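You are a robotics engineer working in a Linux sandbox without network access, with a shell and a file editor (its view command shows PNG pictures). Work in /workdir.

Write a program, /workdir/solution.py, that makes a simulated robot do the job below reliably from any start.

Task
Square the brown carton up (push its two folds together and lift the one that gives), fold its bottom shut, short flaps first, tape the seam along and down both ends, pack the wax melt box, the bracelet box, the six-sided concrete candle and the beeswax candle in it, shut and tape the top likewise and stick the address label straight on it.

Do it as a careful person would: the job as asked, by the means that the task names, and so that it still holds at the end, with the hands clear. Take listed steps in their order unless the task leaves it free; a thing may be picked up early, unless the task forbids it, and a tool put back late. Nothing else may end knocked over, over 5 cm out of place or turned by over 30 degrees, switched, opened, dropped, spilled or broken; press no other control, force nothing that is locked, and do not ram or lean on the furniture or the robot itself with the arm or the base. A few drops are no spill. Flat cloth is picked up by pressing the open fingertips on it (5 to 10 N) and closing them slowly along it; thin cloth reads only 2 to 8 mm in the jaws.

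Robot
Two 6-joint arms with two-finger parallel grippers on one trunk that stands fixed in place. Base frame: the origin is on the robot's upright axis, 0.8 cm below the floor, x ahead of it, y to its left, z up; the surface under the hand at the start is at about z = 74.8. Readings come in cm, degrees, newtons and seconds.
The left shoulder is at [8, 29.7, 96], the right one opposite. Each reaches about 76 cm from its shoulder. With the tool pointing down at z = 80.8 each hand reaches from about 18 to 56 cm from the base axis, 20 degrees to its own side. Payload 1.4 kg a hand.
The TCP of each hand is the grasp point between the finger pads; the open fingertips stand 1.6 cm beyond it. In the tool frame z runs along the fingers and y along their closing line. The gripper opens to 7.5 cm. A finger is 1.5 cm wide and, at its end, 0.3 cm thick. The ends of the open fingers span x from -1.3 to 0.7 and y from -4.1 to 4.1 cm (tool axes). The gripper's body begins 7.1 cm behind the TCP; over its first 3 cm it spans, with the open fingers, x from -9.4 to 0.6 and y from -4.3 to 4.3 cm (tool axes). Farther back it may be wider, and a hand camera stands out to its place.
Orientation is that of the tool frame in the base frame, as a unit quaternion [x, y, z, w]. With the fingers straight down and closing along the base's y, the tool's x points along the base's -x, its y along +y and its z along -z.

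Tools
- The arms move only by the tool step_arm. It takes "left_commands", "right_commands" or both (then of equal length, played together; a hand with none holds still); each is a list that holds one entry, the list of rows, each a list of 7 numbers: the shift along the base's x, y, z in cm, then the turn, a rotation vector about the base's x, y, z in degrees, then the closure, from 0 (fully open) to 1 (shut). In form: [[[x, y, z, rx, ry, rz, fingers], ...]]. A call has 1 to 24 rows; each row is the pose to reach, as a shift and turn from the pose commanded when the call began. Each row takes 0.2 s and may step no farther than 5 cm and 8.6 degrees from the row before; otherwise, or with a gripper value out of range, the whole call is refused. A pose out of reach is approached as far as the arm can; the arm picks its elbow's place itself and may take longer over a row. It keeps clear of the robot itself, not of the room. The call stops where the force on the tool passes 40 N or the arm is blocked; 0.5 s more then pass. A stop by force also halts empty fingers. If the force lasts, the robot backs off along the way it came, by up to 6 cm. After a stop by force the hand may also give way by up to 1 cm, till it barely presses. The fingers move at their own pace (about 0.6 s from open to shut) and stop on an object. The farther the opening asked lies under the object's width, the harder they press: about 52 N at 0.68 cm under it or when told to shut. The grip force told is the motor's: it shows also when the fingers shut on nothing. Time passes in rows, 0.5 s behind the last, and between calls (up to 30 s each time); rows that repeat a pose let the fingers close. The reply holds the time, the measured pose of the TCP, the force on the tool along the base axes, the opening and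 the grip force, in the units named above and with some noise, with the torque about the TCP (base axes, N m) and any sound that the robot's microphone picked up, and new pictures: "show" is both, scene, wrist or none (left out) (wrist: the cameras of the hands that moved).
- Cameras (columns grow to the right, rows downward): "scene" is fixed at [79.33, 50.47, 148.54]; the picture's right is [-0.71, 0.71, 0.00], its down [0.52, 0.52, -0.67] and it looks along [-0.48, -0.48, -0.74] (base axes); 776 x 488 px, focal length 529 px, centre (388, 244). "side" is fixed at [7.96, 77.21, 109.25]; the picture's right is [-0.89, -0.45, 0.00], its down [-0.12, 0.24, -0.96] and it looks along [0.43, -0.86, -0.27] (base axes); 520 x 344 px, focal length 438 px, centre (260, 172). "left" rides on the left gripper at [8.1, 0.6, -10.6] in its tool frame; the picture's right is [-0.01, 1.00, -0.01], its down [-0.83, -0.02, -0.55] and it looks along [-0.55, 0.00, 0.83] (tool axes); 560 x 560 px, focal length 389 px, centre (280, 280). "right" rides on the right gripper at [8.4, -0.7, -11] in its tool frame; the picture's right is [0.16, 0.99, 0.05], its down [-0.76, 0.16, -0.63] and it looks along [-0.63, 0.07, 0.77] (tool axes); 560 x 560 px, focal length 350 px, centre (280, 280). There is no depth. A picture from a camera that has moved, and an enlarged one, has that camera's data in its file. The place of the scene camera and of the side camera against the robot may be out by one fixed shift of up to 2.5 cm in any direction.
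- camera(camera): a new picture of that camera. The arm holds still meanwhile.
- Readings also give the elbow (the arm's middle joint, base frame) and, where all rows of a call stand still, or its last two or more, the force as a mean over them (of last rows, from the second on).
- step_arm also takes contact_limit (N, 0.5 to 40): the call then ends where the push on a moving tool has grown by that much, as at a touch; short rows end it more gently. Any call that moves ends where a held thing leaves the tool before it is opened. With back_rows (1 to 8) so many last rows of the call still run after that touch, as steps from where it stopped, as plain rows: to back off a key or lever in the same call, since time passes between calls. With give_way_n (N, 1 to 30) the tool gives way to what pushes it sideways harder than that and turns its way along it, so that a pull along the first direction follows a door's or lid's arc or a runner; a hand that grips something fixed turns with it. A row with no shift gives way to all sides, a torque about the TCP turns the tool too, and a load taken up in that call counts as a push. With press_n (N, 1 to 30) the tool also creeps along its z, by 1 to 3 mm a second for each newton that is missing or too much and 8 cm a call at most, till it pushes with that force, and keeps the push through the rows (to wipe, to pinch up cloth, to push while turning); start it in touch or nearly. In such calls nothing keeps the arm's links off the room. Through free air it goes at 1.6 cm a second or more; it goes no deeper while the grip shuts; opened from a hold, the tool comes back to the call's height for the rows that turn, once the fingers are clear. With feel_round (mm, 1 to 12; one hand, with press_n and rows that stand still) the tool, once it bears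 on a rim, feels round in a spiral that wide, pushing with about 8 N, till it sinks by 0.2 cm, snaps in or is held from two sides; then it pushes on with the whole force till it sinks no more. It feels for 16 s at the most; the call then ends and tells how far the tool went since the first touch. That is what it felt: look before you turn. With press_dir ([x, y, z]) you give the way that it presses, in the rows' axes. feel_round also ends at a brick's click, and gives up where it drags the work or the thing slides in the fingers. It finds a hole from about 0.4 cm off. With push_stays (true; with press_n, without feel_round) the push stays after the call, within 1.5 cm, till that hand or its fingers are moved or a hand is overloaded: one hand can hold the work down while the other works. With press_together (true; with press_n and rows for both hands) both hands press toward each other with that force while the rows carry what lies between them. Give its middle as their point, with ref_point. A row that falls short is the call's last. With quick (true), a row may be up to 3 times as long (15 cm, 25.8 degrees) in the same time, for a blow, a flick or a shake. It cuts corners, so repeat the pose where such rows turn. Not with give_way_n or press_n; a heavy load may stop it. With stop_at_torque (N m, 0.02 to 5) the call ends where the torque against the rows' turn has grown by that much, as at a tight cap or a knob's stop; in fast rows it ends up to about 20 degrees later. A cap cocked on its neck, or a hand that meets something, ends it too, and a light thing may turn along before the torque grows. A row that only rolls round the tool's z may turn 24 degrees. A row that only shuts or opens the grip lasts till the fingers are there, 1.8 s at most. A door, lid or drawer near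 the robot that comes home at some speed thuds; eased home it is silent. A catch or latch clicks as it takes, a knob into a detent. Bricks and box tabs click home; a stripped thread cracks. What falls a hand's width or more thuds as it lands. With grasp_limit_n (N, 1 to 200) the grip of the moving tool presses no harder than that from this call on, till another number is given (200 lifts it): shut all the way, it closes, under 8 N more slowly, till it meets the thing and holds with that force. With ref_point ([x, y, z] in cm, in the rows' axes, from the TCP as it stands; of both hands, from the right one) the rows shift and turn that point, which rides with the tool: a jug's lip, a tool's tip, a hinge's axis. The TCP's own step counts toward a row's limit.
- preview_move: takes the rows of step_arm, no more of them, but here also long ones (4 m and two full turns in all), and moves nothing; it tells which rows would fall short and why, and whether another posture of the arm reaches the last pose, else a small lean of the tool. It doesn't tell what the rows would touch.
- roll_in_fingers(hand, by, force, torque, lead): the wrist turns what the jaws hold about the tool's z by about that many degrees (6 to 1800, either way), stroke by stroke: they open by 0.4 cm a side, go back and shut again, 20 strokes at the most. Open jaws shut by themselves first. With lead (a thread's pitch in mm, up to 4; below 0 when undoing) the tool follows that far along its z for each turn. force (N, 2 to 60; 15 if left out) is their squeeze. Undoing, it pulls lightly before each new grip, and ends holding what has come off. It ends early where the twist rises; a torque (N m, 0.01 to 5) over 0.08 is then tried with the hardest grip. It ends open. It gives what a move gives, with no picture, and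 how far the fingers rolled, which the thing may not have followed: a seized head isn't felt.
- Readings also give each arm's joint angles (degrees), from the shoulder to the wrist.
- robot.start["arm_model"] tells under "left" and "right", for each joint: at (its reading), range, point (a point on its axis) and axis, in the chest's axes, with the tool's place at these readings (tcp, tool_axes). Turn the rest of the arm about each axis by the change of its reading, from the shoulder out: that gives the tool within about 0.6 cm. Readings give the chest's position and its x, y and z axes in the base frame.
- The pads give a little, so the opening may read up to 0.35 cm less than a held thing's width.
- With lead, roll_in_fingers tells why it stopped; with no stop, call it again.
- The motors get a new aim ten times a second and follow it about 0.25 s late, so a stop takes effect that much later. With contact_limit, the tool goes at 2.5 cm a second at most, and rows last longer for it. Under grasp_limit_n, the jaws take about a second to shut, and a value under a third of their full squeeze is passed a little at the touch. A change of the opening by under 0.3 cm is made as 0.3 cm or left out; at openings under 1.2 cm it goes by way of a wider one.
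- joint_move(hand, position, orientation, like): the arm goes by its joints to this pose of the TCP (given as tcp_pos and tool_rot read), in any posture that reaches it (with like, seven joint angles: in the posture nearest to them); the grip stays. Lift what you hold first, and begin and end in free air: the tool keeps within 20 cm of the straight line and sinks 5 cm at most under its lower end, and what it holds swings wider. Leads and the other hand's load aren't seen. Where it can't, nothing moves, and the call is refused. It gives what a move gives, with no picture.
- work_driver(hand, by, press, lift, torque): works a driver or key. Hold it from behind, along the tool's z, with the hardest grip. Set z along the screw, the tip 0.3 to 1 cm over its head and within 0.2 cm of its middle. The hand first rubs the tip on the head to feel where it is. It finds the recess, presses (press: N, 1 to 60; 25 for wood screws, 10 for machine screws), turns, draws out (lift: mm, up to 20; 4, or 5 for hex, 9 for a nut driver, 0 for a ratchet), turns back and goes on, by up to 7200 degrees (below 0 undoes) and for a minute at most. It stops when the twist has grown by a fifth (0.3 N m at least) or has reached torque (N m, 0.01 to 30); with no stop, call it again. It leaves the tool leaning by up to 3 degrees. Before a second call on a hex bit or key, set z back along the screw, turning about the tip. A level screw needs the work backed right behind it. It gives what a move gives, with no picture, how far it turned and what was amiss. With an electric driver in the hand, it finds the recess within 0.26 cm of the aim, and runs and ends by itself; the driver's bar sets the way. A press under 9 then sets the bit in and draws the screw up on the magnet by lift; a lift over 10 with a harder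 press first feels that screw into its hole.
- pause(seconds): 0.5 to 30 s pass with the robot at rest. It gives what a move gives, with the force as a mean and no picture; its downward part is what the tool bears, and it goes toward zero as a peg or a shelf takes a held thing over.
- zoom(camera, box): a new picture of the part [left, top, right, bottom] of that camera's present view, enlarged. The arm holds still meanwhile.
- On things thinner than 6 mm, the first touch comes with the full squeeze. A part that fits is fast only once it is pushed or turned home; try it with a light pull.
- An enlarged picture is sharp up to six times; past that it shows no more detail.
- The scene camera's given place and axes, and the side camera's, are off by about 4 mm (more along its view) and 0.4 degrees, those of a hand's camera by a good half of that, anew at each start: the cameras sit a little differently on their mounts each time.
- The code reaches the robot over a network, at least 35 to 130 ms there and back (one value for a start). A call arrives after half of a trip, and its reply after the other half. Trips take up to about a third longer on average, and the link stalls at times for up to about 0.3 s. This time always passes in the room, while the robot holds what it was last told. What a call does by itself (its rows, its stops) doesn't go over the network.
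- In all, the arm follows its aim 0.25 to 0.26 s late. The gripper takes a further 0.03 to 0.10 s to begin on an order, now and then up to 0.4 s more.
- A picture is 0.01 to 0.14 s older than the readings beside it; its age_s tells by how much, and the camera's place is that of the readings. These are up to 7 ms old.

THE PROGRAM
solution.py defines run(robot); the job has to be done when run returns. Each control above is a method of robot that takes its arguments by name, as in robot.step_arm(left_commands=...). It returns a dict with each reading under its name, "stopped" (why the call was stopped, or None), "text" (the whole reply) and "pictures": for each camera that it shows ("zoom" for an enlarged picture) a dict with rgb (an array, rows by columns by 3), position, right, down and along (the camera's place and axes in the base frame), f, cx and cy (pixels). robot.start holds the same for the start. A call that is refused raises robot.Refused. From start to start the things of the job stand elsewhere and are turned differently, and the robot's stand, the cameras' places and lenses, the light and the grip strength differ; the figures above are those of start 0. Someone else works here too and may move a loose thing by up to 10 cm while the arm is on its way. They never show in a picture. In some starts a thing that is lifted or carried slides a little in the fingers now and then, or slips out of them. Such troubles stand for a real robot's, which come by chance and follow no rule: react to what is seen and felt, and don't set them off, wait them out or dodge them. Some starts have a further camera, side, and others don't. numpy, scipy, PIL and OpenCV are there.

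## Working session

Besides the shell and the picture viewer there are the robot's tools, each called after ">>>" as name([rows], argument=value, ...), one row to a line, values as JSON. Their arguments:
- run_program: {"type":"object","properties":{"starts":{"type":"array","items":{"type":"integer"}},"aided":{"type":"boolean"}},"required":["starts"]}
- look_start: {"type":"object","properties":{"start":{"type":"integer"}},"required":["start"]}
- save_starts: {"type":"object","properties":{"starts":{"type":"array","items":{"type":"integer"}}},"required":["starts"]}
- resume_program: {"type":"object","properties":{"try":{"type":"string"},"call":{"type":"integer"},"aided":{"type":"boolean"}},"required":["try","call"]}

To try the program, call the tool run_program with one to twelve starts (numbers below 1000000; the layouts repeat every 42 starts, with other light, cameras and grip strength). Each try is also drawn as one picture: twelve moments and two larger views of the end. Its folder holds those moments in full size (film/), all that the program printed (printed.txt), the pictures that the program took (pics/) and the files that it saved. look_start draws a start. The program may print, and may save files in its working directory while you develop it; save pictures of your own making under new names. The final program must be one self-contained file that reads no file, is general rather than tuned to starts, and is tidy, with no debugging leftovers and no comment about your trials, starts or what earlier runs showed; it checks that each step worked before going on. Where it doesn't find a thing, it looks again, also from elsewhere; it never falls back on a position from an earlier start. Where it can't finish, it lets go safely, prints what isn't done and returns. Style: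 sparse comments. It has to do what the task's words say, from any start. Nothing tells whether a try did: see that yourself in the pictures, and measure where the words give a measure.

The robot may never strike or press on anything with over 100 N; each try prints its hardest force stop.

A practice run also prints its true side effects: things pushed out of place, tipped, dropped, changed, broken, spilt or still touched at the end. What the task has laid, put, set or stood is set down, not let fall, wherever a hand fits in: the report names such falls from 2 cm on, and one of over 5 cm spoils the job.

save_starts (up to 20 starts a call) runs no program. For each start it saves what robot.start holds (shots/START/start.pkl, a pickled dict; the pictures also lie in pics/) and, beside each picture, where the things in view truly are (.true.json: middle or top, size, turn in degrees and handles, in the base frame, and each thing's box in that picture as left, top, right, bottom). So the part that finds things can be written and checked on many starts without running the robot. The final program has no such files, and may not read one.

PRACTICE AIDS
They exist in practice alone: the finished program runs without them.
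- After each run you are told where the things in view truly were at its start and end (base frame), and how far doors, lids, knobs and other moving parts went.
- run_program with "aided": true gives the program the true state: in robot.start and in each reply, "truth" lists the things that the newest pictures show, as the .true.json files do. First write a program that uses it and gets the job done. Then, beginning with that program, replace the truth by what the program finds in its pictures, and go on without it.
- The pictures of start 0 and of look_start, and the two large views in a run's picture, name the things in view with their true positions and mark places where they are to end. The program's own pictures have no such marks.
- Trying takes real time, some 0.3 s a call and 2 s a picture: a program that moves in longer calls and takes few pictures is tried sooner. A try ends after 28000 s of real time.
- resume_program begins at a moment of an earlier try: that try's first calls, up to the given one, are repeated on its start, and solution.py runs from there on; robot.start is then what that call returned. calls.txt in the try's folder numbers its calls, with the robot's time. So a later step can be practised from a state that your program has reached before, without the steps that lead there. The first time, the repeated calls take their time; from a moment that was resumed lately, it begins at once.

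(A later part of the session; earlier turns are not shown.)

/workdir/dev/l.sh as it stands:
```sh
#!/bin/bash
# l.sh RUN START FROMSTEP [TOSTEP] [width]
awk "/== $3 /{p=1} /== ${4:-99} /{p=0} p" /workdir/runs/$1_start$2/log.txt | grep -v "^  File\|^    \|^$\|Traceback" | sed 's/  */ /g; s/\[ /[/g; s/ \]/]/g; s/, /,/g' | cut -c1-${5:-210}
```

```bash
cd /workdir; cat src/h_tape.py
```

```text
# ---------------------------------------------------------------- taping and turning over

END = LONG / 2 + BOARD + ROLLER_RADIUS
# Roller along the seam and above the top, the gun's pitch, push outward and downward, the gun's yaw.
TAPE_START = ((END + 2.5, 3, 37), (END + 2.5, -1.2, 45, 0, 0, -8), (END + 1.8, -4.8, 55, 0, 0, -14))
TAPE_FAR_END = ((END + .5, -5, 58, -7, 0, -15), (END + .4, -3.2, 57, -7, 0, -13), (END + .3, -1.5, 55, -7, 0, -9))
TAPE_FAR_EDGE = ((END, .1, 52, -7, -1, -6), (END - .4, .9, 49, -6, 0, -3), (END - 1.8, 1.2, 46, -4.5, 3))
TAPE_TOP = tuple((x, ROLLER_RADIUS - .3, pitch, -pull, 6) for x, pitch, pull in (
    (8.6, 45, 3.5), (8.6, 45, 1), (5.5, 44, 4.5), (2, 43, 4.5), (-2, 40, 4.5), (-5.5, 35, 4.5), (-9, 31, 4.5), (-9, 31, 1)))
TAPE_NEAR_EDGE = ((-10.3, .9, 30, -3, 4), (-END, .6, 30, -2, 1), (-END - .1, -.4, 30))
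TAPE_NEAR_END = ((-END + .3, -.8, 30, 6, 1), (-END + .3, -2.6, 29, 7.5, 2), (-END + .3, -4.5, 28, 7.5, 3))
TAPE_CUT = ((-END + .6, -4.5, 40, 7.5, 2), (-END + .8, -4.5, 50, 7, 2), (-END + .4, -4.5, 58, 6, 3))
TAPE_OFF = ((-15.5, -5, 52),)
PIVOT = vec(-3.5, 0, .9 - TALL / 2)


def roll_tape(grasp, top, stages):
    """Aims for the gun's roller on the lengthwise carton."""
    def aim(x, z, pitch, outward=0, down=0, yaw=0):
        G = spin(yaw) @ turn(pitch * Y) @ turn(90 * X)
        return Aim(vec(x, 0, top + z), G @ grasp.R, None, vec(outward, 0, -down), PAD + (ROLLER - grasp.point) @ grasp.R)

    return [aim(*stage) for stage in stages]


class Taper(Folder):
    def taping_site(self, rim):
        sites = self.sites(np.arange(42, 54), np.arange(-7, 4), range(18, 40, 3))
        counter = span_short_flaps(rim, 0, 1.5, 0) if rim < TALL + 2 else back_wall(rim, 2.5)
        stages = TAPE_START + TAPE_NEAR_EDGE + TAPE_NEAR_END + TAPE_OFF
        aims = {self.left: [push_left_flap(rim, -2, .5), counter, push_left_flap(rim, 5.6, 0, 0, 25)],
                self.right: [pinch_right_flap(rim), push_right_flap(rim, .4, 4.8), hold_right_flap(rim, -4, 1),
                             *roll_tape(grasp_on(self.gun, self.gun.tilt, 0), rim, stages)]}
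        cost = norm((sites - vec(47, -2, self.level, 28)) / vec(10, 10, 1, 20), axis=1)
        return self.choose_site(sites, cost, .85 * FOOTPRINT, aims, [self.gun])

    def tape(self):
        """Up the far end, along the seam and down the near end, while the left hand holds the carton."""
        rig, gun, left, right = self.rig, self.gun, self.left, self.right
        grasp, = self.pick(gun, lambda: [grasp_on(gun, gun.tilt, 0)])
        site, rim = self.carton.x, rim_height(self.carton.x)
        hold, track = partial(push_left_flap, rim + .1), site[:4].copy()

        def roll(stages, face=ZERO, speed=.6):
            """Keeps to the seam, and takes the face that the roller presses on to be where it is felt."""
            rig.heard = ''
            for aim in roll_tape(grasp, rim + BOARD, stages):
                self.play(track, {right: [aim]}, speed, swing=3)
                S = spin(site[3])
                off = (right.point(aim.by) - site[:3]) @ S - aim.point
                shift = (track - site[:4])[:3] @ S * (1 - face) + .8 * off * face - .6 * off * Y
                track[:3] = site[:3] + S @ np.clip(shift, -1.2, 1.2)
                log('roller', *roller_state(self, grasp), shift.round(1))
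            return rig.heard

        self.go(right, site, roll_tape(grasp, rim + BOARD, TAPE_START)[0], .7)
        grasp = self.in_hand(gun, grasp)
        roll(TAPE_START, speed=1)
        self.play(self.seat, {left: [hold(-2.4, -.5, 18, ahead=2, roll=28)]})
        sounds = [roll(TAPE_FAR_END, X)]
        roll(TAPE_FAR_EDGE)
        roll(TAPE_TOP[:2], Z)
        self.play(self.seat, {left: [hold(-2.4, .6, 2, roll=28), hold(-1, 1.5, roll=28)]}, 1.5)
        self.play(site, {left: [hold(5.6, 1.5, 0, 60, -1), hold(5.6, 0, 12, 60, -1)]}, 1.5)
        sounds.append(roll(TAPE_TOP[2:], Z))
        self.play(site, {left: [hold(5.6, 1.5, 0, 60, -1), hold(5.6, 1.5, 0, 25, 0), hold(5.6, -.3, 15, 25, 0)]})
        roll(TAPE_NEAR_EDGE)
        sounds.append(roll(TAPE_NEAR_END, X).partition('snap')[0])
        roll(TAPE_CUT)
        roll(TAPE_OFF, speed=1.5)
        self.play(site, {left: [hold(5.6, 2, 0, 25, 0), hold(13, 6, 0, 25, 0)]}, 2)
        self.put(gun, gun.x[:4], grasp)
        log('sounds', sounds)
        if not all('rip' in heard and 'snap' not in heard for heard in sounds):
            raise Failed('the tape did not run off in one piece')
        self.check_tape()

    def check_tape(self):
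        carton, self.taped = self.carton, True
        carton.x[LEFT_FLAP:FAR_FLAP + 1] = 90
        views = self.watch(*self.rig.arms)
        top = rim_height(carton.x) + BOARD
        strip = partial(upright, [cuboid(-LONG / 2 - BOARD, LONG / 2 + BOARD, -2.4, 2.4, top, top + .01)])
        found = fit(strip, carton.x[:4], (1, 1, 0, 3), views)
        log('strip', found.evidence, (found.x[:3] - carton.x[:3]) @ spin(carton.x[3]), found.x[3] - carton.x[3])
        if found.evidence < .35 or norm(found.x[:3] - carton.x[:3]) > 1.8:
            raise Failed('the tape does not cover the seam')

    def put_gun_back(self):
        """As near to where it lay at first as the carton allows."""
        def distance(sites):
            return norm(wrap(sites - self.gun_home) / vec(3, 3, 1, 20), axis=-1)

        self.rig.stand_by(self.left)
        if distance(self.gun.x[:4]) > 1:
            sites = self.gun_home + np.stack(grid(range(-12, 13), range(-20, 5), [0], range(-30, 31, 10)), -1)
            room = self.room_for(self.gun, sites, dots(self.neighbours(self.gun)) * (X + Y))
            self.shift(self.gun, sites, np.sqrt(distance(sites)) + 3 * lack(room, 1.5))
        self.rig.stand_by(self.right)

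    def side_grip(self, arm, stages):
        """A corner of the closed fingertips against a long wall, so turned that the arm gets through all the stages."""
        azimuth, dip, roll = grid(range(-40, 41, 8), (8, 14, 20), range(0, 360, 12))
        z = toward(azimuth - 90 * arm.side) * cos(dip)[:, None] - np.outer(sin(dip), Z)
        R = frame(z, Z) @ spin(roll)

        def aims(R):
            return [seen_from_base(site, Aim(vec(x, arm.side * (SHORT / 2 + .5 + out), height),
                                             turn(arm.side * twist * Y) @ R, 1, -arm.side * push * Y))
                    for site, x, height, out, push, twist in stages]

        cost = (azimuth ** 2 + dip ** 2) / 800 + lack(abs(R[:, 1, 0]), .35)
        best, flaw = self.rig.choose({arm: postures(arm, np.zeros(4), aims(R))}, cost, 2,
                                     opening=0, shape=self.obstacles(self.carton), alone=True)
        log('side', flaw, azimuth[best], dip[best], roll[best], R[best, 1], margin(postures(arm, np.zeros(4), aims(R[best]))).round())
        return aims(R[best])

    def swing_over(self):
        """Lifts the carton between two fingertips near its open end; twisting them lets it swing freely."""
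        carton, arms = self.carton, self.rig.arms
        if carton.x[4] < 0:
            raise Failed('the carton has rolled the wrong way')
        now, (x, _, z) = carton.x[:4], tumbled(PIVOT, carton.x[4])
        goal = vec(43, 0, self.level, 10)
        goal[0] += max(0, 1.5 - self.inset(upright([FOOTPRINT], goal)[0]).min())
        legs = [[(now, x, z + 1.1, 3.5, 0, 0)],
                [(now, x, z, 1.5, 0, 0), (now, x, z, 0, 0, 0), (now, x, z, 0, 7, 0)],
                [(goal, x, z + .2, 0, 7, 0)],
                [(goal, x, 20, 0, 6, twist) for twist in (0, *(8, -8) * 4, 0)],
                [(goal, *place, 0, 7, 0) for place in ((-7, 19.5), (-3, 17), (1, 15))],
                [(goal, *place, 0, 7, 0) for place in ((2.5, 12), (3.5, 9.3))],
                [(goal, 3.5, 9.3, 0, 0, 0), (goal, 3.5, 10, 3.5, 0, 0)]]
        paths = {arm: self.side_grip(arm, sum(legs, [])) for arm in arms}
        for arm in arms:
            self.go(arm, np.zeros(4), paths[arm].pop(0))
        for leg in legs[1:]:
            self.play(np.zeros(4), {arm: [path.pop(0) for _ in leg] for arm, path in paths.items()}, .7, rest=3)
        carton.x = np.r_[goal, 180]

    def watch_tumbling(self):
        self.watch_angle(0, self.carton.x[4:], (-90, 0, 90, 180))

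    def turn_over(self):
        carton = self.carton
        if carton.model is standing_carton:
            carton.model, carton.x, self.taped = tumbling_carton, np.r_[carton.x[:4], 0], False
        if carton.x[4] != 180:
            self.swing_over()
            self.watch_tumbling()
        if carton.x[4] != 180:
            raise Failed('the carton does not swing over')
        carton.model, carton.x = standing_carton, np.r_[carton.x[:4], 90, 0, 0, 0, 0, 90]
```

```bash
cd /workdir; dev/l.sh 075 5 7 8 220 | head -70
```

```text
244 497s == 7 turn_over
244 497s side 0.0 -8.0 20.0 228.0 [0.34 0.12 -0.93] [11. 14. 17. 17. 17. 17. 14. 20. 14. 20. 14. 20. 14. 20. 17. 18. 17. 16. 15. 15. 15. 14.]
244 497s side 0.0 -32.0 20.0 336.0 [0.37 0.48 0.8] [15. 15. 15. 15. 13. 19. 13. 25. 13. 25. 13. 25. 13. 25. 19. 11. 17. 26. 29. 30. 30. 26.]
245 501s swing_over:1847 L[39.4 6.3 84.2] F[0 -1 3] w0.00 m11 C[45.5,4.4,87.5] y-147 t90 w89/- B95,94,91,90 T1,0,0,- 
246 505s swing_over:1847 R[52.8 -13.2 84.] F[-8 2 2] w0.00 m15 C[45.5,4.4,87.5] y-147 t90 w-/91 B95,94,91,90 T-,0,0,1 
247 508s swing_over:1849 L[41.8 2.8 83.4] F[-8 7 3] w0.00 m14 R[50.3 -10.3 82.6] F[0 -5 -1] w0.00 m13 C[46.4,4.5,88.1] y-150 t92 w-/91 B95,94,91,90 T-,0,0,1 
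248 512s swing_over:1849 L[38.8 7.3 83.1] F[-4 6 0] w0.00 m15 R[40.4 -8.4 82.8] F[5 -8 -6] w0.00 m13 C[46.7,7.1,87.8] y-177 t90 w-/91 B94,94,91,90 T-,0,0,0 
250 522s swing_over:1849 L[38.4 7. 95.] F[-6 -1 0] w0.00 m13 R[40.2 -8.1 94.8] F[5 1 -2] w0.00 m13 C[52.0,6.8,87.5] y173 t90 w-/91 B94,94,91,90 T-,0,0,1 
251 527s swing_over:1849 L[42.5 7.4 90.5] F[-7 -2 2] w0.00 m14 R[44.3 -7.1 89.9] F[-6 -2 3] w0.00 m10 C[55.2,6.3,87.5] y168 t90 w-/91 B94,94,90,90 T-,0,0,1 
252 530s swing_over:1849 L[44.6 7.8 85.1] F[-8 1 5] w0.00 m14 R[46.7 -6.6 84.2] F[-6 -3 4] w0.00 m28 C[57.5,6.6,87.5] y166 t90 w-/91 B94,94,90,90 T-,0,1,1 
253 533s swing_over:1849 L[44.4 11.9 84.3] F[0 0 -5] w0.00 m14 R[48.6 -10.6 84.4] F[-1 1 -4] w0.00 m26 C[57.6,6.5,87.5] y165 t90 w-/91 B94,94,90,90 T-,0,1,1 
254 536s look:827 L[38.4 12.5 100.] F[1 0 -4] w0.00 m14 C[57.6,6.5,87.5] y165 t90 w89/91 B94,94,90,90 T-,0,-,1 
256 539s look:827 R[35.8 -11. 97.7] F[4 -1 0] w0.00 m26 C[57.6,6.5,87.5] y165 t90 w-/91 B94,94,90,90 T-,0,1,1 
258 539s tube 0.41 [55.02 -0.47 74.62 -14.93 180.] ERR[-0.6 0.4 -7.2] 0 C[57.6,6.5,87.5] y165 t90 w-/91 B94,94,90,90 T-,0,1,1
258 539s tube 0.5 [55.28 -0.53 74.62 -14.89 0.] ERR[-0.3 0.4 -0.1] 0 C[57.6,6.5,87.5] y165 t90 w-/91 B94,94,90,90 T-,0,1,1
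258 539s !!TROUBLE the carton does not swing over
259 544s look:827 L[48.3 13.6 96.9] F[-9 0 -2] w0.00 m17 C[57.6,6.5,87.5] y165 t90 w-/91 B94,94,90,90 T-,0,1,1 
261 545s look:827 R[42. -11.6 98.4] F[-6 0 0] w0.00 m37 C[57.6,6.5,87.5] y165 t90 w-/91 B94,94,90,90 T-,0,1,1 
263 545s tube 0.47 [55.26 -0.66 74.62 -14.93 0.] ERR[-0.4 0.3 -0.1] 0 C[57.6,6.5,87.5] y165 t90 w-/91 B94,94,90,90 T-,0,1,1
263 545s tube 0.47 [55.26 -0.66 74.62 -14.93 0.] ERR[-0.4 0.3 -0.1] 0 C[57.6,6.5,87.5] y165 t90 w-/91 B94,94,90,90 T-,0,1,1
263 545s tube 0.47 [55.26 -0.66 74.62 -14.93 0.] ERR[-0.4 0.3 -0.1] 0 C[57.6,6.5,87.5] y165 t90 w-/91 B94,94,90,90 T-,0,1,1
263 545s side 0.8845295336319967 8.0 20.0 276.0 [0.35 0.1 -0.93] [5. 13. 13. 13. 5. 14. 19. 10. 19. 10. 19. 10. 19. 10. 14. 7. 12. 19. 21. 22. 22. 21.]
263 545s side 0.0 0.0 20.0 300.0 [-0.3 0.17 0.94] [22. 24. 25. 25. 15. 15. 15. 15. 15. 15. 15. 15. 15. 15. 15. 15. 15. 15. 15. 15. 15. 15.]
264 557s swing_over:1847 L[55. 11.4 83.8] F[-11 -3 1] w0.00 m5 C[57.6,6.5,87.5] y165 t90 w-/91 B94,94,90,90 T-,0,1,- 
265 560s swing_over:1847 R[48.9 -11.1 84.1] F[0 -1 4] w0.00 m22 C[57.6,6.5,87.5] y165 t90 w-/91 B94,94,90,90 T-,0,1,1 
266 563s swing_over:1849 L[53.7 7.9 82.7] F[0 5 -3] w0.00 m10 R[49.8 -7.4 83.2] F[-7 -6 3] w0.00 m24 C[57.6,6.6,87.5] y165 t90 w-/91 B94,94,90,90 T-,0,1,1 
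268 570s swing_over:1849 L[38. 6.6 84.] F[4 1 -4] w0.00 m6 R[40.7 -7.8 83.9] F[-7 2 2] w0.00 m12 C[54.6,8.5,87.5] y-176 t90 w-/91 B94,93,90,90 T-,0,1,1 
270 580s swing_over:1849 L[38.2 6.7 95.5] F[-5 0 -2] w0.00 m10 R[40.7 -7.9 95.1] F[7 -2 -1] w0.00 m12 C[54.6,8.5,87.5] y-176 t90 w-/91 B94,93,90,90 T-,0,1,1 
271 585s swing_over:1849 L[42.3 7.4 90.3] F[-5 0 1] w0.00 m7 R[45.1 -7. 90.3] F[-7 1 0] w0.00 m12 C[55.4,9.0,87.5] y-173 t90 w-/91 B94,93,90,90 T-,0,1,1 
272 588s swing_over:1849 L[44.7 7.7 84.6] F[-5 0 3] w0.00 m21 R[47.2 -6.4 85.2] F[-10 0 3] w0.00 m12 C[55.7,10.5,87.5] y-167 t90 w-/91 B93,93,90,90 T-,0,1,-0 
273 591s swing_over:1849 L[44.5 12.1 84.3] F[4 -1 -2] w0.00 m21 R[48.6 -10.7 84.9] F[-10 2 2] w0.00 m15 C[55.8,10.6,87.5] y-167 t90 w-/91 B93,93,90,90 T-,0,1,-0 
274 593s look:827 L[42.2 14.8 99.8] F[2 0 -2] w0.00 m17 C[55.8,10.6,87.5] y-167 t90 w-/91 B93,93,90,90 T-,0,1,-0 
276 596s look:827 R[45.5 -12.2 98.7] F[7 2 3] w0.00 m7 C[55.8,10.6,87.5] y-167 t90 w-/91 B93,93,90,90 T-,0,1,-0 
278 596s tube 0.38 [56.73 3.45 74.62 12.4 180.] ERR[-0.7 0.3 -7.2] -1 C[55.8,10.6,87.5] y-167 t90 w-/91 B93,93,90,90 T-,0,1,-0
278 596s tube 0.48 [56.86 3.33 74.62 12.59 0.] ERR[-0.6 0.2 -0.1] -0 C[55.8,10.6,87.5] y-167 t90 w-/91 B93,93,90,90 T-,0,1,-0
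278 596s tube 0.48 [56.86 3.34 74.62 12.61 0.] ERR[-0.6 0.2 -0.1] -0 C[55.8,10.6,87.5] y-167 t90 w-/91 B93,93,90,90 T-,0,1,-0
278 596s !!TROUBLE the carton does not swing over
279 606s look:827 L[54.6 15.8 99.2] F[-8 0 -4] w0.00 m16 C[55.8,10.6,87.5] y-167 t90 w89/91 B93,93,90,90 T-,0,1,- 
281 608s look:827 R[50.7 -10.2 98.9] F[-8 -5 -4] w0.00 m12 C[55.8,10.6,87.5] y-167 t90 w89/91 B93,93,90,90 T-,-,1,-0 
283 608s tube 0.48 [57.09 3.63 74.62 12.79 0.] ERR[-0.4 0.5 -0.1] -0 C[55.8,10.6,87.5] y-167 t90 w89/91 B93,93,90,90 T-,-,1,-0
283 608s tube 0.48 [57.09 3.63 74.62 12.79 0.] ERR[-0.4 0.5 -0.1] -0 C[55.8,10.6,87.5] y-167 t90 w89/91 B93,93,90,90 T-,-,1,-0
283 608s tube 0.48 [57.09 3.63 74.62 12.79 0.] ERR[-0.4 0.5 -0.1] -0 C[55.8,10.6,87.5] y-167 t90 w89/91 B93,93,90,90 T-,-,1,-0
283 608s side 0.0 -8.0 20.0 276.0 [0.32 -0.17 -0.93] [14. 15. 15. 15. 18. 18. 15. 21. 15. 21. 15. 21. 15. 21. 18. 19. 18. 16. 16. 16. 16. 14.]
283 608s side 0.0 -8.0 20.0 252.0 [-0.37 0.03 0.93] [14. 15. 15. 15. 16. 16. 16. 16. 16. 16. 16. 16. 16. 16. 16. 16. 16. 16. 16. 16. 16. 15.]
284 618s swing_over:1847 L[51. 14.2 84.3] F[0 1 3] w0.00 m14 C[55.8,10.6,87.5] y-167 t90 w89/91 B93,93,90,90 T-,0,1,- 
285 621s swing_over:1847 R[56. -8.6 84.1] F[-10 1 0] w0.00 m14 C[55.8,10.6,87.5] y-167 t90 w-/91 B93,93,90,90 T-,0,1,-0 
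286 625s swing_over:1849 L[51.9 10.5 83.2] F[-7 6 2] w0.00 m13 R[55.4 -4.8 82.9] F[-2 -5 -1] w0.00 m12 C[55.6,10.8,87.5] y-167 t90 w-/91 B93,93,90,90 T-,0,1,-0 
288 631s swing_over:1849 L[38.3 6.5 84.1] F[-1 0 -1] w0.00 m16 R[40.3 -7.8 83.8] F[5 0 -3] w0.00 m13 C[55.5,10.6,87.5] y-167 t90 w-/91 B93,93,90,90 T-,0,1,-0 
290 641s swing_over:1849 L[38.4 6.8 95.3] F[-6 -1 -1] w0.00 m13 R[40.3 -7.7 95.1] F[6 -2 -1] w0.00 m13 C[55.5,10.6,87.5] y-167 t90 w-/91 B93,93,90,90 T-,0,1,-0 
291 646s swing_over:1849 L[42.7 7.3 90.5] F[-6 -2 0] w0.00 m14 R[44.6 -6.9 90.3] F[-7 0 1] w0.00 m13 C[55.5,10.6,87.5] y-167 t90 w-/91 B93,93,90,90 T-,0,1,-0 
292 649s swing_over:1849 L[44.5 7.6 84.9] F[-7 0 3] w0.00 m14 R[47.3 -6.5 84.8] F[-8 1 2] w0.00 m13 C[55.6,10.5,87.5] y-167 t90 w-/91 B93,93,90,90 T-,0,0,0 
293 652s swing_over:1849 L[44.3 11.8 84.3] F[0 -1 -4] w0.00 m14 R[48.6 -10.7 84.7] F[-4 2 1] w0.00 m15 C[55.8,10.6,87.5] y-167 t90 w-/91 B93,93,90,90 T-,0,0,0 
294 654s look:827 L[42.1 18.7 100.5] F[0 0 -3] w0.00 m16 C[55.8,10.6,87.5] y-167 t90 w-/91 B93,93,90,90 T-,0,0,0 
296 657s look:827 R[42.6 -12.4 98.7] F[5 2 2] w0.00 m18 C[55.8,10.6,87.5] y-167 t90 w-/91 B93,93,90,90 T-,0,0,0 
298 657s tube 0.39 [56.92 3.58 74.62 12.67 180.] ERR[-0.6 0.5 -7.2] -0 C[55.8,10.6,87.5] y-167 t90 w-/91 B93,93,90,90 T-,0,0,0
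298 657s tube 0.5 [57.01 3.37 74.62 12.44 0.] ERR[-0.4 0.3 -0.1] -1 C[55.8,10.6,87.5] y-167 t90 w-/91 B93,93,90,90 T-,0,0,0
298 657s !!TROUBLE the carton does not swing over
299 662s look:827 L[46.1 9.9 102.1] F[-5 5 -2] w0.00 m21 C[55.8,10.6,87.5] y-167 t90 w89/91 B93,93,90,90 T-,0,0,- 
301 663s look:827 R[51.8 -11.6 97.7] F[0 0 4] w0.00 m23 C[55.8,10.6,87.5] y-167 t90 w89/91 B93,93,90,90 T-,0,-,0 
303 663s tube 0.51 [56.91 3.57 74.62 12.48 0.] ERR[-0.5 0.5 -0.1] -1 C[55.8,10.6,87.5] y-167 t90 w89/91 B93,93,90,90 T-,0,-,0
303 663s side 0.0 0.0 20.0 276.0 [0.34 -0.04 -0.94] [17. 19. 20. 20. 12. 21. 21. 17. 21. 17. 21. 17. 21. 17. 21. 13. 19. 22. 21. 21. 21. 18.]
303 663s side 0.0 -16.0 14.0 12.0 [0.32 0.17 0.93] [10. 11. 12. 12. 12. 12. 11. 13. 11. 13. 11. 13. 11. 13. 12. 12. 12. 12. 13. 13. 13. 10.]
304 668s swing_over:1847 L[50.9 14.2 83.9] F[-7 -1 2] w0.00 m14 C[55.8,10.6,87.5] y-167 t90 w89/91 B93,93,90,90 T-,0,0,- 
305 674s swing_over:1847 R[56. -8.4 84.] F[-2 0 2] w0.00 m10 C[55.8,10.6,87.5] y-167 t90 w-/91 B93,93,90,90 T-,0,0,0 
306 677s swing_over:1849 L[51.6 10.5 83.3] F[-8 7 1] w0.00 m18 R[54.9 -4.9 82.8] F[9 -6 -3] w0.00 m11 C[55.9,10.9,87.7] y-167 t90 w-/91 B93,93,90,90 T-,0,0,0 
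308 683s swing_over:1849 L[37.9 7.2 83.2] F[5 7 -4] w0.00 m12 R[40.8 -8.5 82.8] F[4 -6 -7] w0.00 m11 C[43.1,7.4,87.5] y-171 t90 w-/91 B93,93,90,90 T-,0,0,0 
310 693s swing_over:1849 L[38.6 7.3 94.7] F[-6 4 -1] w0.00 m17 R[40.9 -8.5 94.3] F[6 -6 -3] w0.00 m11 C[40.2,6.7,87.4] y8 t89 w-/91 B92,92,90,90 T-,0,0,-0 
311 698s swing_over:1849 L[42.9 8. 89.8] F[-7 4 1] w0.00 m13 R[45.2 -7.6 90.] F[-5 -7 2] w0.00 m11 C[41.3,7.3,84.0] y7 t90 w-/91 B92,92,90,90 T-,0,0,-0 
312 702s swing_over:1849 L[45. 8.6 83.9] F[-6 6 4] w0.00 m19 R[47.4 -7.1 84.4] F[-6 -7 5] w0.00 m12 C[40.8,7.4,80.1] y8 t90 w-/91 B91,92,90,90 T-,0,0,-0 
313 704s swing_over:1849 L[44.5 12. 84.3] F[-1 -2 -4] w0.00 m18 R[48.6 -10.7 84.5] F[-4 2 3] w0.00 m10 C[40.9,7.4,80.1] y8 t90 w-/91 B91,92,90,90 T-,0,0,-0 
```

```bash
cd /workdir; cat src/d_rig.py
```

```text
# ---------------------------------------------------------------- the robot

# How far the truth may lie from the readings: joint zeros, base shift, base tilt, camera shift, camera turn.
ARM_ERROR = vec(.6, .6, .8, 2.2, 1.5, 2.5, .7, .7, .7, .4, .4, .4, .25, .25, .4, .25, .25, .25)
SCENE_ERROR = vec(1.4, 1.4, 1.4, .4, .4, .4)
VIEW_SPREAD = vec(.15, .15, .15, .3, .3, .3)
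LEANS = np.stack(grid(*[range(-18, 19, 3)] * 3), -1)
Order = namedtuple('Order', 'p R grip')


def lack(value, wanted):
    """A cost that is 0 where the value is ample and 3 where it is nil."""
    return 3 * np.maximum(0, 1 - value / wanted) ** 2


def told_place(picture):
    return vec(picture['position']), np.column_stack([picture[key] for key in ('right', 'down', 'along')])


def row_named(text):
    return int(re.search(r'row (\d+)', text)[1])


class Arm:
    """Translates between true poses on one side and readings and orders on the other."""

    def __init__(self, hand, start):
        self.hand, self.side = hand, 1 if hand == 'left' else -1
        self.error = 0 * ARM_ERROR
        self.read(start)
        p, R = self.told
        self.order, self.adrift = Order(p, R, 0), False
        eye, axes = told_place(start['pictures'][hand])
        self.mount = (eye - p) @ R, R.T @ axes
        self.let_go()

    def read(self, reply):
        hand = self.hand
        self.told = vec(reply[hand + '_tcp_pos']), Rotation.from_quat(reply[hand + '_tool_rot']).as_matrix()
        self.q = inverse(self.side, *self.told)
        self.width, self.force = reply[hand + '_grip_width'], vec(reply[hand + '_contact_force'])

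    def carry(self, shape, weight=0.):
        p, R = self.pose()
        self.load, self.weight = (corners(shape) - p) @ R, weight

    def let_go(self):
        self.load, self.weight = np.zeros((0, 3)), 0.

    def true(self, points):
        return (points - shoulder(self.side)) @ turn(-self.error[9:12]) + shoulder(self.side) + self.error[6:9]

    def pose(self, q=None):
        p, R, _ = skeleton(self.side, (self.q if q is None else q) + self.error[:6])
        return self.true(p), turn(self.error[9:12]) @ R

    def point(self, by=TIP, q=None):
        p, R = self.pose(q)
        return p + R @ by

    def camera(self, q=None):
        p, R = self.pose(q)
        offset, axes = twisted(self.mount, self.error[12:])
        return p + R @ offset, R @ axes

    def joints(self, point, R, by=TIP):
        """The joint readings at which the tool's point `by` truly is at the given point."""
        tilt, base = turn(self.error[9:12]), shoulder(self.side)
        return inverse(self.side, (point - R @ by - base - self.error[6:9]) @ tilt + base, tilt.T @ R) - self.error[:6]

    def at(self, q, grip=None):
        return Order(*skeleton(self.side, np.clip(q, JOINT_LOW - 3.5, JOINT_HIGH + 3.5))[:2], grip)

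    def to(self, point, R, grip=None, force=ZERO, by=TIP):
        """The order under which the soft joints bear the load and push with the force at that pose."""
        q = self.joints(point, R, by)
        if margin(q) < -2:
            options = self.joints(point, turn(LEANS) @ R, by)
            q = options[np.argmin(norm(LEANS, axis=1) - 5 * np.minimum(margin(options), -2))]
        nudged = q + np.degrees(1e-4) * np.eye(6)
        torque = (self.point(by, nudged) - self.point(by, q)) @ force
        if self.weight:
            middle = self.load.mean(0)
            torque += (self.point(middle, nudged) - self.point(middle, q))[:, 2] * self.weight
        return self.at(q + 1e4 * torque / JOINT_STIFFNESS, grip)

    def shifted(self, shift, grip=None):
        return Order(self.order.p + shift, self.order.R, grip)

    def balls(self, q=None, opening=None):
        """Spheres that cover the load, hand and arm; the last six are the upper arm."""
        p, R, (motor, knuckle, elbow, root) = skeleton(self.side, (self.q if q is None else q) + self.error[:6])
        local = np.vstack([np.pad(self.load, ((0, 0), (0, 1))), hand_balls(self.width if opening is None else opening)])
        links = [motor, *np.linspace(knuckle, elbow, 7), *np.linspace(elbow, root, 7)[1:]]
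        centres = np.concatenate([p[..., None, :] + local[:, :3] @ np.swapaxes(R, -1, -2), np.stack(links, -2)], -2)
        return self.true(centres), np.r_[local[:, 3], [4.4] * len(links)]


class Rig:
    """Moves both arms clear of the obstacles and takes pictures."""

    BODY = [cuboid(-20, 16.3, -42, 42, 60, 89.3), column(-3, 0, 6, 89, 170, 6)]
    WALLS = [cuboid(-60, 90, 78, 99, 60, 170), cuboid(-60, 90, -99, -78, 60, 170)]

    def __init__(self, robot, obstacles):
        self.robot, self.obstacles = robot, obstacles
        self.left, self.right = self.arms = [Arm(hand, robot.start) for hand in ('left', 'right')]
        self.scene_picture, self.scene_error = robot.start['pictures']['scene'], 0 * SCENE_ERROR
        self.random, self.attempt, self.heard = np.random.default_rng(0), 0, ''

    @property
    def troubles(self):
        return Failed, ValueError, self.robot.Refused

    def other(self, arm):
        return self.right if arm is self.left else self.left

    def call(self, tool, **arguments):
        reply = getattr(self.robot, tool)(**arguments)
        for arm in self.arms:
            if arm.hand + '_tcp_pos' in reply:
                arm.read(reply)
        self.heard += str(reply.get('heard', ''))
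        return reply

    def wait(self, seconds):
        self.call('pause', seconds=seconds)

    def move(self, paths, speed=3., swing=7., rest=1, **options):
        """Plays the arms' lists of orders together, at so many cm and degrees a row."""
        rows = {arm: [arm.order] for arm in paths}
        for goals in zip(*paths.values()):
            legs = [(own, own[-1], goal, turn_of(goal.R @ own[-1].R.T)) for own, goal in zip(rows.values(), goals)]
            count = 1 + int(max(max(norm(b.p - a.p) / speed, norm(w) / swing) for _, a, b, w in legs))
            for own, a, b, w in legs:
                own += [Order(a.p + f * (b.p - a.p), turn(f * w) @ a.R, a.grip if b.grip is None else b.grip)
                        for f in np.arange(1, count + 1) / count]
        rows = {arm: own[1:] + own[-1:] * rest for arm, own in rows.items()}
        shortfall = 0
        while any(rows.values()):
            reply = self.call('step_arm', **options, **{
                arm.hand + '_commands': [[np.r_[p - arm.order.p, turn_of(R @ arm.order.R.T), grip].tolist()
                                          for p, R, grip in own[:24]]] for arm, own in rows.items()})
            stop, short, done = reply['stopped'], ''.join(reply[key] for key in reply if 'out of reach' in key), 24
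            if stop and 'left the tool' in stop and not any(len(arm.load) for arm in rows):
                for arm, own in rows.items():
                    arm.order, arm.adrift = Order(*arm.told, own[:24][-1].grip), True
                return self.move({arm: own[row_named(stop) - 1:] for arm, own in rows.items()}, speed, swing, 0, **options)
            if short and not stop:
                done, shortfall = row_named(short), shortfall + 1
                stop = short if shortfall > 3 else None
            for arm, own in rows.items():
                arm.order = Order(*arm.told, own[:24][-1].grip) if stop else own[:done][-1]
                arm.adrift |= bool(stop or short) or 'press_n' in options
            if stop:
                raise Failed(stop)
            rows = {arm: own[done:] for arm, own in rows.items()}

    def grip(self, arm, closure, force=200):
        self.move({arm: [arm.shifted(ZERO, closure)]}, rest=0, grasp_limit_n=force)

    def gap(self, arm, q, opening=None, shape=None, alone=False):
        """Clearance of one or many postures from the obstacles and the other arm."""
        centres, radii = arm.balls(q, opening)
        shape = self.BODY + self.WALLS + (self.obstacles() if shape is None else shape)
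        gap = clearance(centres[..., :-6, :], radii[:-6], shape)
        camera, upper_arm = centres[..., -15:-14, :], centres[..., -7:, :]
        gap = np.minimum(gap, norm(camera - upper_arm, axis=-1).min(-1) - 7)
        if alone:
            return gap
        others, sizes = self.other(arm).balls()
        gaps = np.full(centres.shape[:-1], 99.)
        near = ((centres > others.min(0) - 13) & (centres < others.max(0) + 13)).all(-1)
        gaps[near] = (cdist(centres[near], others) - sizes).min(1)
        return np.minimum(gap, (gaps - radii).min(-1) - 2)

    def choose(self, series, cost, room=2.5, **options):
        """Index and flaw of the best of many series of postures: cheap, clear of things, off the joints' ends."""
        series = {arm: q.reshape(len(cost), -1, 6) for arm, q in series.items()}
        flaw = sum(lack(margin(q).min(1), 10) for q in series.values())
        cost = cost + self.random.uniform(0, self.attempt / 2, len(cost))
        best, total = None, np.inf
        for batch in np.array_split(np.argsort(cost + flaw), 1 + len(cost) // 60):
            if (cost + flaw)[batch[0]] >= total:
                break
            for arm, q in series.items():
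                flaw[batch] += lack(self.gap(arm, q[batch], **options).min(1), room)
            k = batch[np.argmin((cost + flaw)[batch])]
            if (cost + flaw)[k] < total:
                best, total = k, (cost + flaw)[k]
        return best, flaw[best]

    def route(self, arm, start, goal, opening, count=8):
        """Postures from start to goal, by a roadmap whose links are checked as they are needed."""
        ends, weights = vec(start, goal), vec(1, 1, 1, .6, .6, .4)
        tight = self.gap(arm, ends, opening)

        def shortfall(q):
            need = np.minimum((tight + .1 * cdist(q * weights, ends * weights)).min(1), 3) - .5
            return np.maximum(0, need - self.gap(arm, q, opening))

        p, R = arm.pose(ends)
        nodes = [arm.joints(p + up * Z - back * R[..., 2], R, ZERO) for up in (0, 5, 12) for back in (0, 5, 12)][1:]
        nodes += [middle + self.random.normal(0, size, (count, 6)) / weights
                  for middle in (start, goal, ends.mean(0)) for size in (8, 18, 35)]
        nodes = np.vstack(nodes)
        nodes = np.vstack([ends, nodes[(margin(nodes) > 3) & (shortfall(nodes) == 0)]])
        lengths = cdist(nodes * weights, nodes * weights)
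        costs, lacks = lengths + 10, {}
        while True:
            before = shortest_path(costs, indices=1, return_predecessors=True)[1]
            way = [0]
            while way[-1] != 1:
                way.append(before[way[-1]])
            links = [tuple(sorted(link)) for link in zip(way, way[1:])]
            if all(link in lacks for link in links):
                break
            for i, j in set(links) - set(lacks):
                lacks[i, j] = shortfall(np.linspace(nodes[i], nodes[j], 3 + int(lengths[i, j] / 3))).max()
                costs[i, j] = costs[j, i] = costs[i, j] + 200 * lacks[i, j]
        worst = max(lacks[link] for link in links)
        log(*['tight route', worst, tight, count] * int(worst > .7))
        if worst > .7 and count < 40:
            return self.route(arm, start, goal, opening, count + 16)
        if worst > 2.2:
            raise Failed(f'no free way for the {arm.hand} arm')
        return nodes[way]

    def travel(self, arm, order, pace=1.):
        """Takes the arm through free air to the order."""
        if arm.adrift:
            self.call('joint_move', hand=arm.hand, position=arm.order.p.tolist(),
                      orientation=Rotation.from_matrix(arm.order.R).as_quat().tolist())
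            arm.adrift = False
        opening = arm.width if order.grip is None else max(arm.width, 7.5 * (1 - order.grip))
        way = self.route(arm, inverse(arm.side, *arm.order[:2]), inverse(arm.side, *order[:2]), opening)
        orders = []
        for a, b in zip(way, way[1:]):
            p, R, _ = skeleton(arm.side, np.linspace(a, b, 11))
            rate = max(norm(np.diff(p, axis=0), axis=1).max() / 4.4, norm(turn_of(R[1:] @ R[:-1].mT), axis=1).max() / 8)
            orders += [arm.at(q, order.grip) for q in np.linspace(a, b, 2 + int(10 * rate / pace))]
        self.move({arm: orders[1:]}, 4.8, 8.4)

    def stand_by(self, arm):
        """Puts the hand up at its own side, out of the other one's way and of the scene camera's sight."""
        swing, eye = arm.side * np.arange(30, 91, 10), told_place(self.scene_picture)[0]
        q = arm.joints(shoulder(arm.side) + 25 * toward(swing) + 5 * Z, leaning(25, swing, swing))
        centres, radii = arm.balls(q, 7.5)
        sights = unit(np.stack(grid(range(32, 62, 6), range(-18, 22, 6), (76, 88)), -1) - eye)
        hiding = (norm(np.cross(sights[:, None, None], centres - eye), axis=-1) < radii + 1).any(-1).mean(0)
        order = arm.at(q[np.argmin(hiding + abs(swing) / 500)])
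        if norm(order.p - arm.order.p) > 2:
            self.travel(arm, order)

    def masks(self, riding=None):
        result = []
        for arm in self.arms:
            centres, radii = (values[len(arm.load):] for values in arm.balls())
            result.append((centres, radii * 1.3 + .1 if arm is riding else radii + .6))
        return result

    def view(self, arm):
        picture = self.call('camera', camera=arm.hand)['pictures'][arm.hand]
        view, q = View(picture, arm.camera(), VIEW_SPREAD, self.masks(arm)), arm.q
        view.locate = lambda: arm.camera(q)
        return view

    def scene(self, target, radius):
        """The scene camera's view of a ball round the target."""
        whole = self.scene_picture

        def locate():
            return twisted(told_place(whole), self.scene_error)

        d = (target - locate()[0]) @ locate()[1]
        size = vec(whole['rgb'].shape[1::-1])
        half = size / 2 * np.clip(2 * radius * whole['f'] / d[2] / size[1], .2, 1)
        middle = np.clip(size / 2 + whole['f'] * d[:2] / d[2], half, size - half)
        box = np.r_[middle - half, middle + half].round().astype(int).tolist()
        view = View(self.call('zoom', camera='scene', box=box)['pictures']['zoom'], locate(),
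                    vec(.3, .3, .3, .05, .05, .05), self.masks())
        view.locate = locate
        return view

    def look(self, arm, target, distance=32., slope=55., bearing=None, unlike=()):
        """A hand camera's view of the target, from about that far, that steeply and along that bearing."""
        count = 4000
        far, steep = distance * self.random.uniform(.75, 1.5, count), slope + self.random.uniform(-25, 25, count)
        ahead = heading(target - shoulder(arm.side)) + self.random.normal(0, 70, count)
        sight = toward(ahead) * cos(steep)[:, None] - np.outer(sin(steep), Z)
        eyes = target - far[:, None] * sight
        R = frame(sight, self.random.normal(size=(count, 3))) @ turn(-13 * X) @ arm.mount[1].T
        q = arm.joints(eyes, R, arm.mount[0])
        cost = norm(q - arm.q, axis=1) / 70 + (4 * np.log(far / distance)) ** 2 + ((steep - slope) / 20) ** 2
        if bearing is not None:
            cost += (wrap(ahead - bearing) / 35) ** 2
        for earlier in unlike:
            cost += 6 * np.exp(-norm(q - earlier, axis=1) / 70)
        centres, radii = self.other(arm).balls()
        along = np.clip(sight @ (target - centres).T, 8, far[:, None])
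        beside = norm(target - centres - along[..., None] * sight[:, None], axis=2) - radii
        cost += np.maximum(0, 7 - beside.min(1)) / 2
        best, flaw = self.choose({arm: q}, cost, room=4)
        if flaw > 2:
            raise Failed(f'the {arm.hand} camera finds no viewpoint')
        self.travel(arm, arm.at(q[best]))
        return self.view(arm)
```

```bash
cd /workdir; cat src/f_goods.py
```

```text
# ---------------------------------------------------------------- handling

PAD = vec(-.3, 0, 1)
Aim = namedtuple('Aim', 'point R grip force by', defaults=(None, ZERO, TIP))


def closure(opening):
    return float(np.clip(1 - opening / 7.5, 0, 1))


def seen_from_base(site, aim):
    """An aim that is given at a site (x, y, z and yaw), or at many sites."""
    S = spin(site[..., 3])
    return aim._replace(point=site[..., :3] + dot(S, aim.point[..., None, :]), R=S @ aim.R, force=S @ aim.force)


def postures(arm, sites, aims):
    aims = [seen_from_base(sites, aim) for aim in aims]
    return np.stack([arm.joints(aim.point, aim.R, aim.by) for aim in aims], -2)


def above(aim, height, back=0.):
    return aim._replace(point=aim.point + height * Z - back * aim.R[..., 2], force=ZERO)


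def grasp_on(item, tilt, roll, cant=0., along=0.):
    cant, along = (vec(value)[..., None] * toward(roll) for value in (cant, along))
    return Aim(item.hold + along, turn(cant) @ leaning(tilt, roll, roll), by=PAD)


def dots(shape):
    """Points round the solids' ends."""
    return np.vstack([np.linspace(solid, np.roll(solid, 1, 1), 5).reshape(-1, 3) for solid in shape])


class Handler(Bench):
    """Picks things up and sets them down."""

    def go(self, arm, site, aim, pace=1.):
        self.rig.travel(arm, arm.to(*seen_from_base(site, aim)), pace)

    def play(self, site, paths, speed=1., **options):
        self.rig.move({arm: [arm.to(*seen_from_base(site, aim)) for aim in aims] for arm, aims in paths.items()},
                      speed, **options)

    def settle(self, arm, site, aim, tolerance=.2):
        """Makes up for the arm's lag, and returns the site as it then has to be ordered."""
        wanted, site = seen_from_base(site, aim).point, site[:4].copy()
        for _ in range(3):
            lag = wanted - arm.point(aim.by)
            if norm(lag) < tolerance:
                break
            site[:3] += .8 * np.clip(lag, -1, 1)
            self.play(site, {arm: [aim]})
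        return site

    def take(self, arm, thing, widths, force, weight=0.):
        opened = arm.order.grip
        self.rig.grip(arm, 1, force)
        if not widths[0] < arm.width < widths[1]:
            self.rig.grip(arm, opened)
            raise Failed(f'the {thing.name} is not in the fingers')
        arm.carry(thing.shape, weight)
        thing.held = arm

    def release(self, thing, site, opening):
        arm, thing.held = thing.held, None
        thing.x[:4] = site[:4]
        arm.let_go()
        self.rig.grip(arm, closure(opening))

    def arm_for(self, item):
        return self.left if item.side > 0 else self.right

    def pick(self, item, plan):
        """Lifts the item by the grasp that the plan returns first."""
        arm, planned = self.arm_for(item), None
        for _ in range(8):
            views = self.find(arm, item)
            hidden = planned is not None and norm(item.x[:2] - planned[:2]) < .7
            chosen, planned = plan(), item.x
            if chosen is None:
                planned = None
                continue
            grasp = chosen[0]
            self.go(arm, item.x, above(grasp, 5.5)._replace(grip=closure(max(item.width + 2, 5))))
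            views.append(self.rig.view(arm))
            if hidden or self.recognise(item, views[-1:]) and norm(item.x[:2] - planned[:2]) < 1:
                self.recognise(item, views)
                self.play(item.x, {arm: [above(grasp, 3.5), grasp]}, contact_limit=22)
                self.take(arm, item, item.width + vec(-.7, .6), item.squeeze, item.weight)
                item.grasp = grasp
                self.play(item.x, {arm: [above(grasp, 6)]}, 1.5)
                return chosen
        raise Failed(f'the {item.name} could not be picked up')

    def in_hand(self, item, grasp):
        """The grasp as the hand's camera shows it, since things slide in the fingers."""
        arm = item.held
        views = [self.rig.view(arm)] + ([self.rig.scene(arm.point(), 20)] if item is self.gun else [])
        R = arm.pose()[1] @ grasp.R.T
        origin = arm.point(PAD) - R @ grasp.point
        sliding = frame(Z, grasp.R[:, 1])

        def model(x):
            return placed(item.model(np.r_[np.zeros(6), item.x[6]]), *(R @ part for part in slid(x)))

        def slid(x):
            S = turn(sliding @ x[3:])
            return origin @ R + sliding @ x[:3] + grasp.point - S @ grasp.point, S

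        guesses = [vec(0, 0, 0, 0, pitch, 0) for pitch in (0, -12, 12)]
        found = best_fit(model, guesses, (.6, .15, .6, 1, 5, 1), views, window=.7, slack=.3)
        log('inhand', item.name, round(found.evidence, 2), found.x.round(1), miss(item, np.r_[R @ slid(found.x)[0], 0, 0, 0, item.x[6]]))
        if found.evidence < .4:
            return grasp
        shift, S = slid(found.x)
        return grasp._replace(point=(grasp.point + origin @ R - shift) @ S, R=S.T @ grasp.R)

    def put(self, item, site, grasp):
        arm = item.held
        self.go(arm, site, above(grasp, 5), .7)
        grasp = self.in_hand(item, grasp)
        self.play(site, {arm: [above(grasp, .1)]})
        self.release(item, site, max(item.width + 2, 5))
        self.play(site, {arm: [above(grasp, 5.5)]}, 2)

    def room_for(self, item, sites, zone):
        """The gap between the item, at each of the sites, and those points of the zone that are low enough."""
        low = zone[zone[:, 2] < self.level + item.height + 1, :2]
        centres = seen_from_base(sites[..., None, :], Aim(item.discs, np.eye(3))).point[..., :2]
        return (KDTree(low).query(centres)[0] - item.discs[:, 2]).min(-1)

    def awkward(self, item, sites):
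        """How hard it is to take the item from the sites in the grasp that the work with it needs."""
        roll = np.arange(0, 360, max(item.period, 60))
        flaws = lack(margin(postures(self.arm_for(item), sites, [grasp_on(item, item.tilt, r) for r in roll])), 15)
        return np.minimum(flaws.min(-1), 3 + 9 * (item is self.gun)) + np.minimum(flaws, 3).mean(-1) / 5

    def card_behind(self, item):
        """The instruction card's room, cut back as far as the item shows it to be free."""
        ahead = toward(self.table[3])
        return placed(self.fixed[1:], max(0, ((corners(item.shape) - self.table[:3]) @ ahead).max() - 41) * ahead, np.eye(3))

    def neighbours(self, item):
        return self.screens(item, self.carton) if self.carton.model is lying_carton else self.screens(item)

    def plan_shift(self, item, sites, price):
        """A grasp, the grasp as it sets the item down, and the best of the sites."""
        arm, others = self.arm_for(item), self.neighbours(item)
        centres = seen_from_base(sites[:, None], Aim(item.discs, np.eye(3))).point
        price = (price + 2 * lack(self.room_for(item, sites, dots(others) * (X + Y)), 5)
                 + 4 * lack((self.inset(centres) - item.discs[:, 2]).min(1), 2))
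        handy = np.argsort(price + self.rig.random.uniform(0, .8, len(price)))[:400]
        roll, tilt, cant = grid(range(0, 360, item.period), range(-15, 56, 5), (-10, 0, 10) if item.period == 180 else [0])
        up = grasp_on(item, tilt, roll, cant)
        q = postures(arm, item.x, [up, above(up, 6)])
        cost = ((tilt - item.tilt) / 50) ** 2 + abs(cant) / 10
        easy = np.argsort(cost + lack(margin(q).min(1), 10) + lack(self.rig.gap(arm, q, 7, others).min(1), 1))[:12]
        k, g = (values.astype(int) for values in grid(handy, easy))
        down = grasp_on(item, tilt[g], roll[g])
        q = np.concatenate([q[g], postures(arm, sites[k], [down, above(down, 5.5)])], 1)
        cost = cost[g] + price[k] + norm(q[:, 0] - q[:, 2], axis=1) / 300
        best, flaw = self.rig.choose({arm: q}, cost, 1, opening=7, shape=others + self.card_behind(item))
        k, g = k[best], g[best]
        log('shift', item.name, sites[k], 'flaw %.1f price %.1f' % (flaw, price[k]), margin(q[best]).round(), tilt[g], cant[g])
        if flaw > 2.5 and item is not self.gun:
            return self.coax(item)
        return grasp_on(item, tilt[g], roll[g], cant[g]), grasp_on(item, tilt[g], roll[g]), sites[k]

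    def shift(self, item, sites, price):
        _, down, site = self.pick(item, lambda: self.plan_shift(item, sites, price))
        self.put(item, site, down)

    def set_aside(self, item, zone):
        """Moves the item to a handy place outside the zone."""
        sites = np.stack(grid(range(22, 68, 2), item.side * np.arange(10, 70, 2), [self.level + item.foot], range(0, 360, 15)), -1)
        self.shift(item, sites, 2 * lack(self.room_for(item, sites, zone), 3) + self.awkward(item, sites) / 2)

    def coax(self, good):
        """Draws a good that can't be gripped where it lies nearer with a fingertip."""
        arm, length, width = self.left, good.length, good.width
        way, offset, tilt, direction, roll = grid(range(0, 360, min(good.period, 90)), (-.25, 0, .25), range(0, 61, 10),
                                                  range(-60, 61, 20), range(-90, 91, 30))
        outward = heading(good.x[:3] - shoulder(1)) - good.x[3]
        ends = (way % 180 == 0) & (good.period > 60)
        if good.period <= 60:
            way = way + 90
        side = toward(way + 90) * (offset * np.where(ends, width, length))[:, None]
        touch = toward(way) * np.where(ends, length, width)[:, None] / 2 + side + 1.3 * Z
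        R = leaning(tilt, outward + direction, outward + direction + roll)
        aims = [Aim(touch + toward(way) * out + up * Z, R, 1) for out, up in ((3.2, 4), (3.2, 0), (-2.5, 0), (-1.5, 5))]
        turning = (good.period > 60) * ~ends * offset * np.sign(sin(2 * outward))
        cost = 4 * (1 - cos(way - outward)) + (tilt / 60) ** 2 + (roll / 90) ** 2 + abs(offset) - 4 * turning
        best, flaw = self.rig.choose({arm: postures(arm, good.x, aims)}, cost, 1, opening=0,
                                     shape=self.neighbours(good) + self.fixed[:1] + self.card_behind(good))
        log('coax', flaw, way[best], offset[best], tilt[best], direction[best], roll[best], outward)
        if flaw > 3:
            raise Failed(f'the {good.name} is out of reach')
        aims = [Aim(aim.point[best], R[best], 1) for aim in aims]
        self.go(arm, good.x, aims[0])
        self.play(good.x, {arm: aims[1:]}, .7)
```

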